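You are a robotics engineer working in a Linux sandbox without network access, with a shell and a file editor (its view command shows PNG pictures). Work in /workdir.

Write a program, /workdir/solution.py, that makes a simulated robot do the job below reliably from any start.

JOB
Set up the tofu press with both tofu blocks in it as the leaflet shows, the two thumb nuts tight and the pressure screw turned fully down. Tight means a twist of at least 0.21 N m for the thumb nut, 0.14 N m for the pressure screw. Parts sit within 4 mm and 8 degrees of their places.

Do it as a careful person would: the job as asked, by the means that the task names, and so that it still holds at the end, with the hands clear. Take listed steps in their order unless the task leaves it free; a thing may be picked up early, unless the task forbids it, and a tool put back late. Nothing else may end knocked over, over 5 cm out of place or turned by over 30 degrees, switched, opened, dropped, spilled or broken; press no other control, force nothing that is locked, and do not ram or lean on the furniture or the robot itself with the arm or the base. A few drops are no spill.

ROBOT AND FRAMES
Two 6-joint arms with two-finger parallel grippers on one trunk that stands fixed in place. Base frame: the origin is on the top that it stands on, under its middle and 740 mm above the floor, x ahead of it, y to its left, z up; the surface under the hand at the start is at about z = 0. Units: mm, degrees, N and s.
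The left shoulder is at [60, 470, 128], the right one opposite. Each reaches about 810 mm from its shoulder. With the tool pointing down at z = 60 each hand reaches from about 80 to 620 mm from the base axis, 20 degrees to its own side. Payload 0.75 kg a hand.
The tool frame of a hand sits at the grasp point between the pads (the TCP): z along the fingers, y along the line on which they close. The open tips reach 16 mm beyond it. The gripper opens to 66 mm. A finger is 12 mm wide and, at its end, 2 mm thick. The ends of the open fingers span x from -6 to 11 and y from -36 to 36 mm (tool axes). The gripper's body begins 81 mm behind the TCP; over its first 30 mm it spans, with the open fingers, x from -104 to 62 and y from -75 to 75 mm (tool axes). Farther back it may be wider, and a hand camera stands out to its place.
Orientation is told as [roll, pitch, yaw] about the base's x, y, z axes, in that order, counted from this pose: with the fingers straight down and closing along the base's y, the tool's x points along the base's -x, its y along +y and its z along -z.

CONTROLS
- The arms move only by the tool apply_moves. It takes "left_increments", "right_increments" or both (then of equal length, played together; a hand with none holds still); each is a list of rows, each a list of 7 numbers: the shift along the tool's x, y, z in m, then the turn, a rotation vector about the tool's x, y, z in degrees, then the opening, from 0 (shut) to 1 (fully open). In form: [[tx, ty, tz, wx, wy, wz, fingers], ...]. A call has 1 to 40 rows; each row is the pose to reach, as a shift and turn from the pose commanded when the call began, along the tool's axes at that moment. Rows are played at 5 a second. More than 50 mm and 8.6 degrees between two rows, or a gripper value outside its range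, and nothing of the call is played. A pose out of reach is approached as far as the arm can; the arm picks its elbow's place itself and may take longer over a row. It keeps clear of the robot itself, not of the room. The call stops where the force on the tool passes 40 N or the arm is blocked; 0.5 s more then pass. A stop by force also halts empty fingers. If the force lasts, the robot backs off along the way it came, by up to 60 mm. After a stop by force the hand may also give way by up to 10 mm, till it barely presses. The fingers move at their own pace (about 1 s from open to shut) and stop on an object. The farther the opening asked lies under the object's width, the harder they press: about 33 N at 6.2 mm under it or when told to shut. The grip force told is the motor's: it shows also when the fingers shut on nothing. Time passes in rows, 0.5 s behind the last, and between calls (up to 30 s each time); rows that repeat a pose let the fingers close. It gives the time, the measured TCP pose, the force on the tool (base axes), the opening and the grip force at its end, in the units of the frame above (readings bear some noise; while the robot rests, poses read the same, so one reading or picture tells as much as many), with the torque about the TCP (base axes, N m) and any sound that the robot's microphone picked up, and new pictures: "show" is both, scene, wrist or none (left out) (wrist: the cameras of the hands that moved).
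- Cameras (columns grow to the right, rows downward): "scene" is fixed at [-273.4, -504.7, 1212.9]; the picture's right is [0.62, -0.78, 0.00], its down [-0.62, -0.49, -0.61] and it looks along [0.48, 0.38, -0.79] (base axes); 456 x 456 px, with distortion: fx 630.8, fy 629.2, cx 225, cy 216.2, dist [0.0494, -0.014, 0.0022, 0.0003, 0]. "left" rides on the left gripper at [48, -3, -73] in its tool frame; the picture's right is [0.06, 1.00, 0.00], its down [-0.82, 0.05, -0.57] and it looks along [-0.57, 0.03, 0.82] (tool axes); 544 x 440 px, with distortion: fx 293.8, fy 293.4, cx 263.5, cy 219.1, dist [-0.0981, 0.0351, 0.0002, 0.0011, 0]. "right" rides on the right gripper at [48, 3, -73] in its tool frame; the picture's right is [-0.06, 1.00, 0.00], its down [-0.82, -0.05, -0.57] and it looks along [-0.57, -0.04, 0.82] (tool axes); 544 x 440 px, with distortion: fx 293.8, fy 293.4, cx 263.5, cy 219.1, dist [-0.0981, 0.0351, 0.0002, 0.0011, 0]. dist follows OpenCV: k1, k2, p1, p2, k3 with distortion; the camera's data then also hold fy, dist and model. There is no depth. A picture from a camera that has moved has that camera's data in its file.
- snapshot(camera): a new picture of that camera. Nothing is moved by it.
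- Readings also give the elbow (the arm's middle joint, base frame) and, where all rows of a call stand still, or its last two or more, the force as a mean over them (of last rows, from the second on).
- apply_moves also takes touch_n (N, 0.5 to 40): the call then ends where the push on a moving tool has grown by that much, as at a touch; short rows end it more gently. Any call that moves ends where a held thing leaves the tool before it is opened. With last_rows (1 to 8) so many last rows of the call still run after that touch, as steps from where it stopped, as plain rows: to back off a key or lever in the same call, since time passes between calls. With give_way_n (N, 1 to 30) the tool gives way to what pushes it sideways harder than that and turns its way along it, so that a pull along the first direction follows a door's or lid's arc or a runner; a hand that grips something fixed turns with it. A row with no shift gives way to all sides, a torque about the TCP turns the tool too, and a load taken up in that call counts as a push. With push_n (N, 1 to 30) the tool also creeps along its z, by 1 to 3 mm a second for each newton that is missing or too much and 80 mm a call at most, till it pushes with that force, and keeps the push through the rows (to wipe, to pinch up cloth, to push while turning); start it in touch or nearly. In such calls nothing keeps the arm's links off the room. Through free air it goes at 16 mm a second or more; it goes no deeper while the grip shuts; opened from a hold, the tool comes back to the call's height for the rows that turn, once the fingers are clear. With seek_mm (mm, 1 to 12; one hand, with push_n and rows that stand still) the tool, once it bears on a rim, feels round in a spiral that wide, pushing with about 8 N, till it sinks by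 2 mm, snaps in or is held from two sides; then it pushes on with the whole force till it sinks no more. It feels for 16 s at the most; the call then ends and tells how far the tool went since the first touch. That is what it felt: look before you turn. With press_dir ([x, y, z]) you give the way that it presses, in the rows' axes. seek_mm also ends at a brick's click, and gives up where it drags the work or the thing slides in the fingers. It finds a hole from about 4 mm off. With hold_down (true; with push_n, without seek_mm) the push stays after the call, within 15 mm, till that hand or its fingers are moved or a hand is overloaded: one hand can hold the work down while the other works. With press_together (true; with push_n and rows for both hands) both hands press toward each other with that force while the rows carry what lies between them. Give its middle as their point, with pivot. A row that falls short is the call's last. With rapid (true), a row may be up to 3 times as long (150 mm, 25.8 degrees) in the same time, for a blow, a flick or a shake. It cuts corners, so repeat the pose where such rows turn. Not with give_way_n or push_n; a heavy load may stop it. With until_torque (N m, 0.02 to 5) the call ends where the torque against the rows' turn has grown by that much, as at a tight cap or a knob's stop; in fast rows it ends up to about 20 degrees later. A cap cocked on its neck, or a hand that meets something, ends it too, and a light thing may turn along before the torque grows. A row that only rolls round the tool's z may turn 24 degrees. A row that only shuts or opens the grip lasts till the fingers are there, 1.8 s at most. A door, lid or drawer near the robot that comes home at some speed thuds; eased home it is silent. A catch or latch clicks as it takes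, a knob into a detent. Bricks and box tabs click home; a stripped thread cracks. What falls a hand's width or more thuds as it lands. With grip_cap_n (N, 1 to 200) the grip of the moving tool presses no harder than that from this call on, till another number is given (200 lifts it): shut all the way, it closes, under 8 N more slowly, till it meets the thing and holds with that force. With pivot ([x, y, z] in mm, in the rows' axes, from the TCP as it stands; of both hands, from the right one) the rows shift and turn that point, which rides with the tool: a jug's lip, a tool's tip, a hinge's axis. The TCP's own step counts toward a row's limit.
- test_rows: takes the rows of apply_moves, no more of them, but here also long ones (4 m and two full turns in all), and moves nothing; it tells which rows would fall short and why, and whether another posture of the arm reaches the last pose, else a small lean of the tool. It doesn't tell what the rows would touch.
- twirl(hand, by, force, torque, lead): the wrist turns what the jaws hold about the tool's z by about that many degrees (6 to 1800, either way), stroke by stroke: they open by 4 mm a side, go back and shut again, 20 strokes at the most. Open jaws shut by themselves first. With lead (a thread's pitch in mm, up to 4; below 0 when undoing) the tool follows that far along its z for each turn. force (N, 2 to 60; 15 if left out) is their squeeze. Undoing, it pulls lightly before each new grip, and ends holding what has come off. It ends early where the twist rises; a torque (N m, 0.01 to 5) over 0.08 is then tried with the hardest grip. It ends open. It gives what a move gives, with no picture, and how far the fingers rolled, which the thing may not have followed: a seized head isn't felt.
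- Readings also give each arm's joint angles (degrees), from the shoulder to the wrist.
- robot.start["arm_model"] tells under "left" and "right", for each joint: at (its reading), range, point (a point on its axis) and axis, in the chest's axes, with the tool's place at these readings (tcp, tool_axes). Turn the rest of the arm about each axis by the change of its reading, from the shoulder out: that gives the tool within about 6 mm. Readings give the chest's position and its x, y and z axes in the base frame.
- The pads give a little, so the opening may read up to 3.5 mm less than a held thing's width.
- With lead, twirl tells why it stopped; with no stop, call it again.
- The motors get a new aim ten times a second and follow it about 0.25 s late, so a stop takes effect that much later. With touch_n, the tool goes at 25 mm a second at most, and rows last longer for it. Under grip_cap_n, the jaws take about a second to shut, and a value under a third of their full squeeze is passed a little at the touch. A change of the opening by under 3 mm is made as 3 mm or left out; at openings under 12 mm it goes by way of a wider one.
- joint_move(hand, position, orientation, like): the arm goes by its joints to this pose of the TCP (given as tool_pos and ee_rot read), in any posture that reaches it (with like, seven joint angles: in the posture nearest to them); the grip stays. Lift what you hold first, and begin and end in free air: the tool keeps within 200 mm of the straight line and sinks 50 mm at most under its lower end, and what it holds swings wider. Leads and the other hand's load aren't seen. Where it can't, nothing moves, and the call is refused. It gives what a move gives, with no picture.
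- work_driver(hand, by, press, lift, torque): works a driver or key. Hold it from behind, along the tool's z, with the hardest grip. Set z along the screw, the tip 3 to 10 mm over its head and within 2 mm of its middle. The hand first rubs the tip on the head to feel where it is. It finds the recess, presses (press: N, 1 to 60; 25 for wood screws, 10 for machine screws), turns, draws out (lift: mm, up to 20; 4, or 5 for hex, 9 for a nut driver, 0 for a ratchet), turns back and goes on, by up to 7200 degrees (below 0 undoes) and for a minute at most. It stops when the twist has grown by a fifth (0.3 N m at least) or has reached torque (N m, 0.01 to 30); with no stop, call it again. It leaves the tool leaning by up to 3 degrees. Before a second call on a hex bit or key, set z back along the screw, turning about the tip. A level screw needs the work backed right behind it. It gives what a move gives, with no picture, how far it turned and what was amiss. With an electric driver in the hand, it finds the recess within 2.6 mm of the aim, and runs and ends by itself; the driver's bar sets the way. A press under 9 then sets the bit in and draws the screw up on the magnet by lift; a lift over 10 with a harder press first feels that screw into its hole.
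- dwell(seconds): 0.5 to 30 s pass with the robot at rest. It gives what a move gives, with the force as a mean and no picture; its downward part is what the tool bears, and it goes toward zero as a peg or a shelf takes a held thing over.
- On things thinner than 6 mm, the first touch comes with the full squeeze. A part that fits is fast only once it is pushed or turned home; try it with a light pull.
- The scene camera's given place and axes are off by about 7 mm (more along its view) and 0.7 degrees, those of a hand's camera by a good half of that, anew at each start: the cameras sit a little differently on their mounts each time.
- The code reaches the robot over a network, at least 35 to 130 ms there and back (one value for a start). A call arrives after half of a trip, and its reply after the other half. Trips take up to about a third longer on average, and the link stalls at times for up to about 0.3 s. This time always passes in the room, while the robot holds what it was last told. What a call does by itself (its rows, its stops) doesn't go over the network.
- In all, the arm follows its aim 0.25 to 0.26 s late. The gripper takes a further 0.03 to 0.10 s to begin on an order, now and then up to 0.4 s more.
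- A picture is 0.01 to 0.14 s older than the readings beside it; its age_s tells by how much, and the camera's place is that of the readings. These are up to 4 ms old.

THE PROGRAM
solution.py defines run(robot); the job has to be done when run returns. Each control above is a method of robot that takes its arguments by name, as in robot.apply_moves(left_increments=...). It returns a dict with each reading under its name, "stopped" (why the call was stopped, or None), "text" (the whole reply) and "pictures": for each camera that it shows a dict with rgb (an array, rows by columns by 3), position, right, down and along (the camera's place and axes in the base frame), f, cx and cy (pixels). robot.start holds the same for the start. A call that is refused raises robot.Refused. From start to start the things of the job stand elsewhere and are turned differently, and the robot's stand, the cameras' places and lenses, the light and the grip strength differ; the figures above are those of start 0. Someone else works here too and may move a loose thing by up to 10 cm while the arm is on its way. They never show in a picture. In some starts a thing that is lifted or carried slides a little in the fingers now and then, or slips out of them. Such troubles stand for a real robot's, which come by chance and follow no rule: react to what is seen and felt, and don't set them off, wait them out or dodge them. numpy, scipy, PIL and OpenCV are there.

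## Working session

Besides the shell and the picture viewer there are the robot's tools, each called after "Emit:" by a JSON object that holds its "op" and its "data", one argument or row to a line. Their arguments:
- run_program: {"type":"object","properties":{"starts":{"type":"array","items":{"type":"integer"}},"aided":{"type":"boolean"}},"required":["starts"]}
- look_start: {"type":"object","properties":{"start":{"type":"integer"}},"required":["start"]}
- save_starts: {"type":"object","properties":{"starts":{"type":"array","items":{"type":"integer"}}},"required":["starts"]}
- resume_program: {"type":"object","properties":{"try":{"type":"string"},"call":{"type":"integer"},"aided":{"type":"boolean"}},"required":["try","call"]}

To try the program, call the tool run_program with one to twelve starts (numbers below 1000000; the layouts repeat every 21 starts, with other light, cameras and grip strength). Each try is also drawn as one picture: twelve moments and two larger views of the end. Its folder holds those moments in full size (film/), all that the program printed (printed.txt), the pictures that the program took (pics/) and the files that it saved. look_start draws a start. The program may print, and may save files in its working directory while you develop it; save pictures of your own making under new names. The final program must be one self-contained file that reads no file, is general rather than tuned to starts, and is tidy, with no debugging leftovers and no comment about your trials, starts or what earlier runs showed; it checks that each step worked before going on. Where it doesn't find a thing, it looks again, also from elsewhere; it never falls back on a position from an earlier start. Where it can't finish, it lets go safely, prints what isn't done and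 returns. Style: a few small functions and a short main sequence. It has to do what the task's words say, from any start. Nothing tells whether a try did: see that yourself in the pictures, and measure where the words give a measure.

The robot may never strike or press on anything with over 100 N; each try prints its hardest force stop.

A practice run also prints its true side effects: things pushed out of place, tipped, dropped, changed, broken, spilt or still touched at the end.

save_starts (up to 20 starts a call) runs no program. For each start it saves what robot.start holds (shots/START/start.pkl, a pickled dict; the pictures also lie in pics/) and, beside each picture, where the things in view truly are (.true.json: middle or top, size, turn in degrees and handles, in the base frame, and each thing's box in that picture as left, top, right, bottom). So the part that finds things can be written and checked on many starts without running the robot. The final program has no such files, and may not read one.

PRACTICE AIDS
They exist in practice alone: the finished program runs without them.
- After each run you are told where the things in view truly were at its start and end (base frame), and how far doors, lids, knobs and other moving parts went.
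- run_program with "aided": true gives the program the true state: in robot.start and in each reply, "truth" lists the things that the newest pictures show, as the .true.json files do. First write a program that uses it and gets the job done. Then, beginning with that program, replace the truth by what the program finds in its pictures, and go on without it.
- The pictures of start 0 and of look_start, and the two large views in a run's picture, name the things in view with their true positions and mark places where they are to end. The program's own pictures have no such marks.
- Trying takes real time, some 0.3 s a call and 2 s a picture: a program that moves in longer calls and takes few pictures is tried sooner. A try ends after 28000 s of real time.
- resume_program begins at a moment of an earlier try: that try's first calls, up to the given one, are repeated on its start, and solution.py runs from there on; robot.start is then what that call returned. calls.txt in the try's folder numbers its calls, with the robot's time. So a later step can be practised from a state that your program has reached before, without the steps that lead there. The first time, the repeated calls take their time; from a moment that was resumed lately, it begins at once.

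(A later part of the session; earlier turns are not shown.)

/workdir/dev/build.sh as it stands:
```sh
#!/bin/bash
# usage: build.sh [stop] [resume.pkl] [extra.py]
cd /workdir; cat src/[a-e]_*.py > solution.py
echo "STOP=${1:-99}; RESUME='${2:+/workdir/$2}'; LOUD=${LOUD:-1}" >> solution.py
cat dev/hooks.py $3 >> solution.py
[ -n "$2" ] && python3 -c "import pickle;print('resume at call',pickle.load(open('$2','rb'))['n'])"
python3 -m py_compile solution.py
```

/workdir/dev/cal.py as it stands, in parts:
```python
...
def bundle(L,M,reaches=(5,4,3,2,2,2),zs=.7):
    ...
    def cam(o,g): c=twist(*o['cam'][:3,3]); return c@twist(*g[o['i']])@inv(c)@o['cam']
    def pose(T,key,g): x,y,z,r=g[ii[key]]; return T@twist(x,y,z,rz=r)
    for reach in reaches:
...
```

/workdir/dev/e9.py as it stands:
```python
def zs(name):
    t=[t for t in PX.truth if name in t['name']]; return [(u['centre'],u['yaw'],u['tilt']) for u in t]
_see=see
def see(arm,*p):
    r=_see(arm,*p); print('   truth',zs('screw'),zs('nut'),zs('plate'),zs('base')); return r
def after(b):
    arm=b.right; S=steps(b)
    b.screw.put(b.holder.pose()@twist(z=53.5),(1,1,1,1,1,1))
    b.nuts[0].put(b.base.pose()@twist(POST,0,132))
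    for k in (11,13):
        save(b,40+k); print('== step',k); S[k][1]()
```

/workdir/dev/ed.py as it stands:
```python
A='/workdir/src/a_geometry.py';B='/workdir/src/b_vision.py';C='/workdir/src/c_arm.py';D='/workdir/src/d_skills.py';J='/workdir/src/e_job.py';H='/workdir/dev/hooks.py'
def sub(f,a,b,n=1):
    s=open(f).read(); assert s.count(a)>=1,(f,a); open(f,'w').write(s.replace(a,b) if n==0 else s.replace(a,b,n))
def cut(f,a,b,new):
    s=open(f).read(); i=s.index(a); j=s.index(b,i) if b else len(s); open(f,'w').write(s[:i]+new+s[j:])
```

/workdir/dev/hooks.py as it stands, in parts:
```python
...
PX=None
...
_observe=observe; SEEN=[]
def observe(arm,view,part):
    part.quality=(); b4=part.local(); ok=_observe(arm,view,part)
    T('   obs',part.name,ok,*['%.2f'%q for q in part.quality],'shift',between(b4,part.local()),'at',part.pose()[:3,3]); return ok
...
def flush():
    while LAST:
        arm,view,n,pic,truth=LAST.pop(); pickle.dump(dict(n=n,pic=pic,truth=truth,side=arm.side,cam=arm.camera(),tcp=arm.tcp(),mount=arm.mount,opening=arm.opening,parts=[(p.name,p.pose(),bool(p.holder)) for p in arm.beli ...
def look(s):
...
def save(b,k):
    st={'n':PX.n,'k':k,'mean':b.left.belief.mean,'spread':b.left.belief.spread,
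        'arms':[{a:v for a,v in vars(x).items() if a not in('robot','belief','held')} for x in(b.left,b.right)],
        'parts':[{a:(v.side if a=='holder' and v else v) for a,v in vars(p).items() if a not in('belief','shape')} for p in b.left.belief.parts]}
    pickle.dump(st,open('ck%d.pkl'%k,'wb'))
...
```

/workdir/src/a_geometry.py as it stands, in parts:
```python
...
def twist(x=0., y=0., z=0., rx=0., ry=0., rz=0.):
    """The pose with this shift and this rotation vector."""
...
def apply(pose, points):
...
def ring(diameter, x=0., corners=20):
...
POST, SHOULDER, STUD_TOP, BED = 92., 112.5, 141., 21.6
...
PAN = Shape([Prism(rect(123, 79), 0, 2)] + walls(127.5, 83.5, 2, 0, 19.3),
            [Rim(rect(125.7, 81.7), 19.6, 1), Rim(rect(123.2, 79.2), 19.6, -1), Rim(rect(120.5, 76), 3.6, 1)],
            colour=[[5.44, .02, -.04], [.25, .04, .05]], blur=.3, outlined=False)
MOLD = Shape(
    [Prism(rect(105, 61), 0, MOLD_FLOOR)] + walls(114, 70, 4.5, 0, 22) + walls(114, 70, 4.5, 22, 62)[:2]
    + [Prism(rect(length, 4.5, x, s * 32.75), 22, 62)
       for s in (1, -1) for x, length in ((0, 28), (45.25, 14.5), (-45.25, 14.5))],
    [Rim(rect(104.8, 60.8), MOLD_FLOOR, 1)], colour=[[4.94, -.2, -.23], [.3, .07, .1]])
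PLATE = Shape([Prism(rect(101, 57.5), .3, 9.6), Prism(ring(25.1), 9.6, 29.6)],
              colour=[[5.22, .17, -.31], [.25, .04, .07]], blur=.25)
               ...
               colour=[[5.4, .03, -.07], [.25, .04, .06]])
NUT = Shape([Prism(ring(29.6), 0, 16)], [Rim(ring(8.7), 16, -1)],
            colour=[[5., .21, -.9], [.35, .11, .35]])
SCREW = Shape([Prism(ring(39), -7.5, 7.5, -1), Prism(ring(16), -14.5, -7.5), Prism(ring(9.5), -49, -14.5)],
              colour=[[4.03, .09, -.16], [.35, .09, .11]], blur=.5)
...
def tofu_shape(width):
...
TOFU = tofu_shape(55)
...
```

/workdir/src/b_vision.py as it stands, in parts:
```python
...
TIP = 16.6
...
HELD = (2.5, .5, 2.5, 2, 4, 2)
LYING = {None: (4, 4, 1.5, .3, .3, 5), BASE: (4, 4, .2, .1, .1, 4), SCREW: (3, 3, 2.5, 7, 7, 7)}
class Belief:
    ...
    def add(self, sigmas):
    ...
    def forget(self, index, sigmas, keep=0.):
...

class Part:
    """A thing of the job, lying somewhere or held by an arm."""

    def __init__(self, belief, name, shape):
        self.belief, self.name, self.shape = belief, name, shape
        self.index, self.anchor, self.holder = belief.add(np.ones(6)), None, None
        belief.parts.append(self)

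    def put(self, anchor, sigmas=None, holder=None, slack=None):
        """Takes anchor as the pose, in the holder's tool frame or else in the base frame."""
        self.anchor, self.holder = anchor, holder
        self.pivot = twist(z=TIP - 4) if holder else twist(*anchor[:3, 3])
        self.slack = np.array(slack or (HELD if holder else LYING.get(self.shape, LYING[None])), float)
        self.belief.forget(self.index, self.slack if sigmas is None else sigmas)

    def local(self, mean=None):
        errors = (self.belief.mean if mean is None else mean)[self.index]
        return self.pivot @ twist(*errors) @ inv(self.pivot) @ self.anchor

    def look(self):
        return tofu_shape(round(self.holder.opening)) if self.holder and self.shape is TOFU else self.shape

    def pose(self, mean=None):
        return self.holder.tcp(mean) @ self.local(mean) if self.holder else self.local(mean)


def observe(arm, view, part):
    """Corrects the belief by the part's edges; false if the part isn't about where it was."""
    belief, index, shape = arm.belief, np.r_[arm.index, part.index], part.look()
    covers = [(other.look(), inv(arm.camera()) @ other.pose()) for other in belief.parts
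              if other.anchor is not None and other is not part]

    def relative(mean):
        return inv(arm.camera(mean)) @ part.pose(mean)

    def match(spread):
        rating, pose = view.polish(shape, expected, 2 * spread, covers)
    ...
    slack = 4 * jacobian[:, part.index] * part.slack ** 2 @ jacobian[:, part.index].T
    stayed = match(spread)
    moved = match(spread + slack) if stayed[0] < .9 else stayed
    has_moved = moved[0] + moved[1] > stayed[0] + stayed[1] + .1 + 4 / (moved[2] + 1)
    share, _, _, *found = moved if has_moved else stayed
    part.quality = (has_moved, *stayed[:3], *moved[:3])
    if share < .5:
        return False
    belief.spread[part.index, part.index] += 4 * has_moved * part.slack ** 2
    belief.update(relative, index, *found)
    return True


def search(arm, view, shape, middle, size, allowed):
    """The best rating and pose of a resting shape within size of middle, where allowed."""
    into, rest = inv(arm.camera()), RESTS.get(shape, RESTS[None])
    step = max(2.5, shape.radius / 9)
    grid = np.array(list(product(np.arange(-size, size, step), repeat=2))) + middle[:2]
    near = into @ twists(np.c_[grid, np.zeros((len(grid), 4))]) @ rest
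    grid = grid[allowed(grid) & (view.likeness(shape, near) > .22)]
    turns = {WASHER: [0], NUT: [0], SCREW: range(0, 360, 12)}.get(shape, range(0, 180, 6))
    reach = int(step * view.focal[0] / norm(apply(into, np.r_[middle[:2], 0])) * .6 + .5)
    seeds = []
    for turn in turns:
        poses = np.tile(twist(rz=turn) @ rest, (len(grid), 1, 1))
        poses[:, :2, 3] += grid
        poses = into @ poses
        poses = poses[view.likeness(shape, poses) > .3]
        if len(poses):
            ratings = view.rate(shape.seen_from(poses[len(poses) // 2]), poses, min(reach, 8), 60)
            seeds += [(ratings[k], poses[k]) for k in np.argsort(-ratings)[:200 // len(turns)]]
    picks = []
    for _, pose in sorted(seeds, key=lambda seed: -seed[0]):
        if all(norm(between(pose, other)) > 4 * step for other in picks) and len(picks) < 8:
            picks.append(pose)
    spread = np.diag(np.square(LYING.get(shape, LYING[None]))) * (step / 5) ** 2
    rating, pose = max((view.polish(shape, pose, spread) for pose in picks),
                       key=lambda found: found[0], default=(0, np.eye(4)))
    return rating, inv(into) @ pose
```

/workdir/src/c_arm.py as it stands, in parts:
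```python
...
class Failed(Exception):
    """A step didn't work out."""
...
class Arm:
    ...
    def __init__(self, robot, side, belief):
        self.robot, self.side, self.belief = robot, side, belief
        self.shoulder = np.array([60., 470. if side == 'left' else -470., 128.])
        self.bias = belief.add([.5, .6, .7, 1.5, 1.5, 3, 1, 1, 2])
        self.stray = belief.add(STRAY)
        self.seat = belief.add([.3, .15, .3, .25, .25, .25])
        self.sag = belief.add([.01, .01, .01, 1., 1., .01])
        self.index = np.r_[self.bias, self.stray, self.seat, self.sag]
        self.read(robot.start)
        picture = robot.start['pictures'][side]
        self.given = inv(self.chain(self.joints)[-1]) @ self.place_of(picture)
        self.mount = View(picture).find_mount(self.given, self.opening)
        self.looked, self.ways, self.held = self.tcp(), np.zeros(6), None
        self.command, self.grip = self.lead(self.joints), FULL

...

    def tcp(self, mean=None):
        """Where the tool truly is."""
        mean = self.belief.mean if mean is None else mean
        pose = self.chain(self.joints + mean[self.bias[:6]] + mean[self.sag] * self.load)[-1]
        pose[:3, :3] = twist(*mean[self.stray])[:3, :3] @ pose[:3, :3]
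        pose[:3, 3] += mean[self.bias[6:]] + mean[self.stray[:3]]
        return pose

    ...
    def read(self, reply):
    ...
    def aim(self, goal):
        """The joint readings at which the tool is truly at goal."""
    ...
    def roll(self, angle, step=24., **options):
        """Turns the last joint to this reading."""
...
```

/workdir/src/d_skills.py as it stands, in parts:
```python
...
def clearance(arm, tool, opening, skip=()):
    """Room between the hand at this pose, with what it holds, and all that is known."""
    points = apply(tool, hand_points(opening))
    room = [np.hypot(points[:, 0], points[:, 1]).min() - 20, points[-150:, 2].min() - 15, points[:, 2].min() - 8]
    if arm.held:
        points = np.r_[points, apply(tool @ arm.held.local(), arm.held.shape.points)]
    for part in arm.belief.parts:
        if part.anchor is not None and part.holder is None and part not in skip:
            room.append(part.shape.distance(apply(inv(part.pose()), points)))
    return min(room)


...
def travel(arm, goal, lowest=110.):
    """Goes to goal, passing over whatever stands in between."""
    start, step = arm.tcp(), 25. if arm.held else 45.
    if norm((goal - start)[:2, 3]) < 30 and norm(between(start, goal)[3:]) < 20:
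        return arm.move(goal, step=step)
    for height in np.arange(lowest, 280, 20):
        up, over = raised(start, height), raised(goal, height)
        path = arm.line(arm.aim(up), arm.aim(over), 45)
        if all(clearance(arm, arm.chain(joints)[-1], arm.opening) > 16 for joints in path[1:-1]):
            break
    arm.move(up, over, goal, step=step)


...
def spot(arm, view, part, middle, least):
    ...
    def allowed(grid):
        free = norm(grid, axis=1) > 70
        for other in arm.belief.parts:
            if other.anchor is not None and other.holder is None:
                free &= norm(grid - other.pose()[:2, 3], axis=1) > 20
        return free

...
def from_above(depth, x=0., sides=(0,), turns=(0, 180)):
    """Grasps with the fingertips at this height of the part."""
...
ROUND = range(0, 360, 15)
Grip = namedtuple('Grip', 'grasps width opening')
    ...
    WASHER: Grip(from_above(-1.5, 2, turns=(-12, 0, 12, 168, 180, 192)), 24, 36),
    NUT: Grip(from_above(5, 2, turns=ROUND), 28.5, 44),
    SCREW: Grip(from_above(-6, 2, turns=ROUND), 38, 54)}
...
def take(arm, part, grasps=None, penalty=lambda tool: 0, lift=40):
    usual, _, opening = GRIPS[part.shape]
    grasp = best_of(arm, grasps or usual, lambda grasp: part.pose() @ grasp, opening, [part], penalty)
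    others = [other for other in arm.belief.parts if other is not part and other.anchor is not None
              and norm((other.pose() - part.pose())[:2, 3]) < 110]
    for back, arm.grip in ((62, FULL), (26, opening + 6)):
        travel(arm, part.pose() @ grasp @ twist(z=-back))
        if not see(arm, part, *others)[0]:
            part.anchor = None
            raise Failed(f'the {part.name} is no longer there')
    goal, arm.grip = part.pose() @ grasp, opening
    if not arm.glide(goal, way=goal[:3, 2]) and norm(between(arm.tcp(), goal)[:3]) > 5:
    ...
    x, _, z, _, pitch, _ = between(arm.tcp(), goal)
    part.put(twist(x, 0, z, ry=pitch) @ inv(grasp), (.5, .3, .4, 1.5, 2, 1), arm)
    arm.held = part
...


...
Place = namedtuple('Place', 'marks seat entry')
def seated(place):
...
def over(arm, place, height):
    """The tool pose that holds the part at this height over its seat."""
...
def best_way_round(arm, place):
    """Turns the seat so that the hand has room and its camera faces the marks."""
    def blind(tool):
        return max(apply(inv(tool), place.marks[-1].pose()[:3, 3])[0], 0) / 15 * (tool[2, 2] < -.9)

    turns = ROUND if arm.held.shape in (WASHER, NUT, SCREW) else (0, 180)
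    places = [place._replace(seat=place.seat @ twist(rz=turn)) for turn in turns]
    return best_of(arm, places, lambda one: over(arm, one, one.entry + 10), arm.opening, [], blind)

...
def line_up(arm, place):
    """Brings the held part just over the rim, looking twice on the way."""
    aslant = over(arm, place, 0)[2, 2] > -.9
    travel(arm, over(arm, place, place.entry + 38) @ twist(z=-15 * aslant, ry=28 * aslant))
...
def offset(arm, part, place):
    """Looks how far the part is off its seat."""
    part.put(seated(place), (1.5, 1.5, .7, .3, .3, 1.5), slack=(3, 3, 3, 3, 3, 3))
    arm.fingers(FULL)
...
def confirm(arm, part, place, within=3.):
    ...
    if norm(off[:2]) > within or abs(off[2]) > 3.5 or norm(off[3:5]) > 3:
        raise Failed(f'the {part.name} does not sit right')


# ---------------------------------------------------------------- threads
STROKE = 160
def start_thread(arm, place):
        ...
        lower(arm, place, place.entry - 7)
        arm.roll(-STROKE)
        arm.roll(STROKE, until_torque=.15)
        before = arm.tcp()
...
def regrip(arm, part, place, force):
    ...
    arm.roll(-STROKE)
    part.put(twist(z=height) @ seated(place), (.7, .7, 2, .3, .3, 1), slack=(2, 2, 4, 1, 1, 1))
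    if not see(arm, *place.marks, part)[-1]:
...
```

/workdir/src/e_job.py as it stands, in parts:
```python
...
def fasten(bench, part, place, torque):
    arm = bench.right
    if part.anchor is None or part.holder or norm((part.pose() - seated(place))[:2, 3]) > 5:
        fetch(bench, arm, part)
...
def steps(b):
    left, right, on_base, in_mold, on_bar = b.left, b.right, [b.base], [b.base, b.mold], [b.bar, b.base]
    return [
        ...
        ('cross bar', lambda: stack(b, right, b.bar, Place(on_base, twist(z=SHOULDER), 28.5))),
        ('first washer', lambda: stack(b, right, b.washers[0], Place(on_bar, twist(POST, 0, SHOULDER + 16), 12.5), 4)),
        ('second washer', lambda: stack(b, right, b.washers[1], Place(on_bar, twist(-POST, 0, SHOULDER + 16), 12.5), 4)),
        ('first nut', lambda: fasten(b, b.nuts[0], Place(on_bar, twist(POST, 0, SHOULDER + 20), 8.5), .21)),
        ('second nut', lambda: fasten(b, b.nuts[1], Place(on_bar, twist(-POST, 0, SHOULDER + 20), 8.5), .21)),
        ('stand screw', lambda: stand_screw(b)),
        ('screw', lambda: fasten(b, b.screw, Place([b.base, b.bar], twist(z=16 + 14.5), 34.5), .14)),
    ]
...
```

```bash
cd /workdir && python3 - <<'EOF'
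exec(open('dev/ed.py').read())
sub(A,"ring(29.6), 0, 16)","ring(30.1, corners=12), 0, 16)")
sub(B,"NUT: [0],","NUT: range(0, 30, 8),")
cut(B,"class Part:","def observe(",'''class Part:
    """A thing of the job: lying somewhere, held by an arm, or set on another part."""

    def __init__(self, belief, name, shape):
        self.belief, self.name, self.shape = belief, name, shape
        self.index, self.anchor, self.carrier = belief.add(np.ones(6)), None, None
        belief.parts.append(self)

    def put(self, anchor, sigmas=None, carrier=None, slack=None):
        """Takes anchor as the pose on the carrier; slack is how it may shift there by mishap."""
        self.anchor, self.carrier, held = anchor, carrier, isinstance(carrier, Arm)
        self.pivot = twist(z=TIP - 4) if held else twist(*anchor[:3, 3])
        self.slack = np.array(slack or (HELD if held else LYING.get(self.shape, LYING[None])), float)
        self.belief.forget(self.index, self.slack if sigmas is None else sigmas)

    def loosen(self, share):
        self.belief.spread[self.index, self.index] += (share * self.slack) ** 2

    def indices(self):
        return np.r_[self.index, self.carrier.indices()] if isinstance(self.carrier, Part) else self.index

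    def local(self, mean=None):
        errors = (self.belief.mean if mean is None else mean)[self.index]
        return self.pivot @ twist(*errors) @ inv(self.pivot) @ self.anchor

    def pose(self, mean=None):
        return self.carrier.pose(mean) @ self.local(mean) if self.carrier else self.local(mean)

    def look(self):
        squeezed = self.shape is TOFU and isinstance(self.carrier, Arm)
        return tofu_shape(round(self.carrier.opening)) if squeezed else self.shape


''')
sub(B,"np.r_[arm.index, part.index], part.look()","np.r_[arm.index, part.indices()], part.look()")
sub(B,"    belief.spread[part.index, part.index] += 4 * has_moved * part.slack ** 2\n","    part.loosen(2 * has_moved)\n")
for f in (C,D,J,H): 
    s=open(f).read(); s=s.replace('arm.tcp(','arm.pose(').replace('self.tcp(','self.pose(').replace('def tcp(','def pose(').replace('p.holder','p.carrier'); open(f,'w').write(s)
sub(D,"part.anchor is not None and part.holder is None and part not in skip","part.anchor is not None and part is not arm.held and part not in skip")
sub(D,"other.anchor is not None and other.holder is None","other.anchor is not None and other is not arm.held")
sub(D,"(.5, .3, .4, 1.5, 2, 1), arm)","(.4, .2, .3, *[1.8 if part.shape in (PAN, MOLD, TOFU) else .6] * 3), arm)")
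sub(D,"NUT: Grip(from_above(5, 2, turns=ROUND), 28.5, 44)","NUT: Grip(from_above(5, 2, turns=range(15, 360, 30)), 28, 44)")
sub(D,"""    def blind(tool):
        return max(apply(inv(tool), place.marks[-1].pose()[:3, 3])[0], 0) / 15 * (tool[2, 2] < -.9)

""","""    def penalty(tool):
        blind = max(apply(inv(tool), place.marks[0].pose()[:3, 3])[0], 0) / 15
        wound = max(arm.aim(tool)[5] + 20, 0) / 10 * (arm.held.shape in (NUT, SCREW))
        return blind + wound if tool[2, 2] < -.9 else 0

""")
sub(D,"arm.opening, [], blind)","arm.opening, [], penalty)")
sub(D,"    aslant = over(","    place.marks[0].loosen(.2)\n    aslant = over(")
sub(D,"    part.put(seated(place), (1.5, 1.5, .7, .3, .3, 1.5), slack=(3, 3, 3, 3, 3, 3))","    place.marks[0].loosen(.2)\n    part.put(place.seat, (1.5, 1.5, .7, .3, .3, 1.5), place.marks[-1], (3, 3, 3, 3, 3, 3))")
sub(D,"""        raise Failed(f'the {part.name} does not sit right')
""","""        raise Failed(f'the {part.name} does not sit right')
    part.slack = np.array([1, 1, .1, .1, .1, 1]) * (1.5 if part.shape in (MOLD, TOFU, PLATE) else .3)
""")
sub(D,"        arm.roll(-STROKE)\n        arm.roll(STROKE, until_torque=.15)","        arm.roll(STROKE, until_torque=.15)")
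sub(D,"    part.put(twist(z=height) @ seated(place), (.7, .7, 2, .3, .3, 1), slack=(2, 2, 4, 1, 1, 1))","    place.marks[0].loosen(.3)\n    part.put(twist(z=height) @ place.seat, (.4, .4, 2, .3, .3, 15), place.marks[-1], (1, 1, 4, 1, 1, 1))")
sub(J,"part.holder or","part is arm.held or")
sub(J,"[b.base, b.mold], [b.bar, b.base]","[b.base, b.mold], [b.base, b.bar]")
sub(J,"SHOULDER + 16), 12.5)","16), 12.5)",0); sub(J,"SHOULDER + 20), 8.5)","20), 8.5)",0)
sub(J,"Place([b.base, b.bar], twist(z=16","Place(on_bar, twist(z=16")
sub(H,"(v.side if a=='holder' and v else v)","((getattr(v,'side',None) or b.left.belief.parts.index(v)+1) if a=='carrier' and v else v)")
cut(H,"        if p.carrier: p.carrier=getattr","    PX.n=st","""        if isinstance(p.carrier,str): p.carrier=getattr(b,p.carrier); p.carrier.held=p
        elif p.carrier: p.carrier=B.parts[p.carrier-1]
""")
sub(H,"bool(p.carrier)","isinstance(p.carrier,Arm)")
EOF
python3 - <<'EOF'
s=open('/workdir/dev/e9.py').read()
s=s.replace("    b.nuts[0].put(b.base.pose()@twist(POST,0,132))\n","    b.bar.put(twist(z=SHOULDER),(.5,.5,.3,.1,.1,.3),b.base,(.3,.3,.1,.1,.1,.3))\n")
s=s.replace("zs('screw'),zs('nut'),zs('plate'),zs('base')","str([zs('screw'),zs('nut'),zs('plate'),zs('base')]).replace('.0','')")
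open('/workdir/dev/e9.py','w').write(s)
EOF
LOUD=0 dev/build.sh 10 runs/027_start1/ck32.pkl dev/e9.py
```

```text
resume at call 538
```

Emit:
{"op": "resume_program", "data": {
  "try": "027_start1",
  "call": 538,
  "aided": true
}}

```text
start 1: the program ran to its end; ended at 965 s after 80 calls; force stops 0; side effects: tp nut1 is still touched; picture: runs/031_start1/film.png
truly, at the start (base frame, mm): tofu press base middle [340.0, 75.0, 71.0], turned -12.0 degrees; drip pan middle [263.0, 399.0, 14.0], turned -94.0 degrees; tofu mold middle [366.0, 416.0, 35.0], turned -94.0 degrees; tofu block middle [355.0, 303.0, 24.0], turned 139.0 degrees; tofu block middle [458.0, 341.0, 24.0], turned -94.0 degrees; pressing plate middle [250.0, -147.0, 19.0], turned -78.0 degrees; cross bar middle [326.0, -201.0, 12.0], turned -89.0 degrees; nylon washer middle [423.0, -129.0, 15.0], turned -89.0 degrees; nylon washer middle [424.0, -189.0, 15.0], turned -89.0 degrees; thumb nut middle [377.0, -181.0, 12.0], turned 116.0 degrees; thumb nut middle [275.0, -237.0, 12.0], turned 100.0 degrees; pressure screw middle [386.0, -313.0, 24.0], turned -99.0 degrees; beige prep tray middle [359.0, -200.0, 15.0], turned -89.0 degrees; blue prep tray middle [358.0, 383.0, 6.0], turned -94.0 degrees; tofu press leaflet middle [643.0, 184.0, 133.0], turned -88.0 degrees
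truly, at the end (base frame, mm): tofu press base middle [234.0, -8.0, 71.0], turned 0.0 degrees; drip pan middle [235.0, -8.0, 32.0], turned 0.0 degrees; tofu mold middle [238.0, -9.0, 57.0], turned 0.0 degrees; tofu block middle [264.0, -9.0, 54.0], turned 179.0 degrees; tofu block middle [211.0, -9.0, 54.0], turned 0.0 degrees; pressing plate middle [239.0, -8.0, 89.0], turned 0.0 degrees; cross bar middle [235.0, -7.0, 120.0], turned -180.0 degrees; nylon washer middle [326.0, -8.0, 130.0], turned -53.0 degrees; nylon washer middle [143.0, -8.0, 130.0], turned -31.0 degrees; thumb nut middle [326.0, -8.0, 140.0], turned 111.0 degrees; thumb nut middle [143.0, -9.0, 158.0], turned 136.0 degrees; pressure screw middle [427.0, -259.0, 37.0], turned 103.0 degrees; blue prep tray middle [358.0, 383.0, 6.0], turned -94.0 degrees; napkin middle [322.0, 614.0, 17.0], its own corners [[263.0, 677.0, 1.0], [244.0, 537.0, 1.0], [401.0, 548.0, 1.0], [384.0, 694.0, 1.0]], 25% lying open; beige prep tray middle [359.0, -199.0, 15.0], turned -89.0 degrees
618 py", line 1153, in <lambda>
    ('second nut', lambda: fasten(b, b.nuts[1], Place(on_bar, twist(-POST, 0, 20), 8.5), .21)),
                           ~~~~~~^^^^^^^^^^^^^^^^^^^^^^^^^^^^^^^^^^^^^^^^^^^^^^^^^^^^^^^^^^^^
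  File "solution.py", line 1135, in fasten
    start_thread(arm, place)
    ~~~~~~~~~~~~^^^^^^^^^^^^
  File "solution.py", line 963, in start_thread
    line_up(arm, place)
    ~~~~~~~^^^^^^^^^^^^
  File "solution.py", line 915, in line_up
    check_held(arm, *place.marks)
    ~~~~~~~~~~^^^^^^^^^^^^^^^^^^^
  File "solution.py", line 864, in check_held
    raise Failed(f'the {arm.held.name} is not seen in the fingers')
<run_path>.Failed: the thumb nut is not seen in the fingers
```

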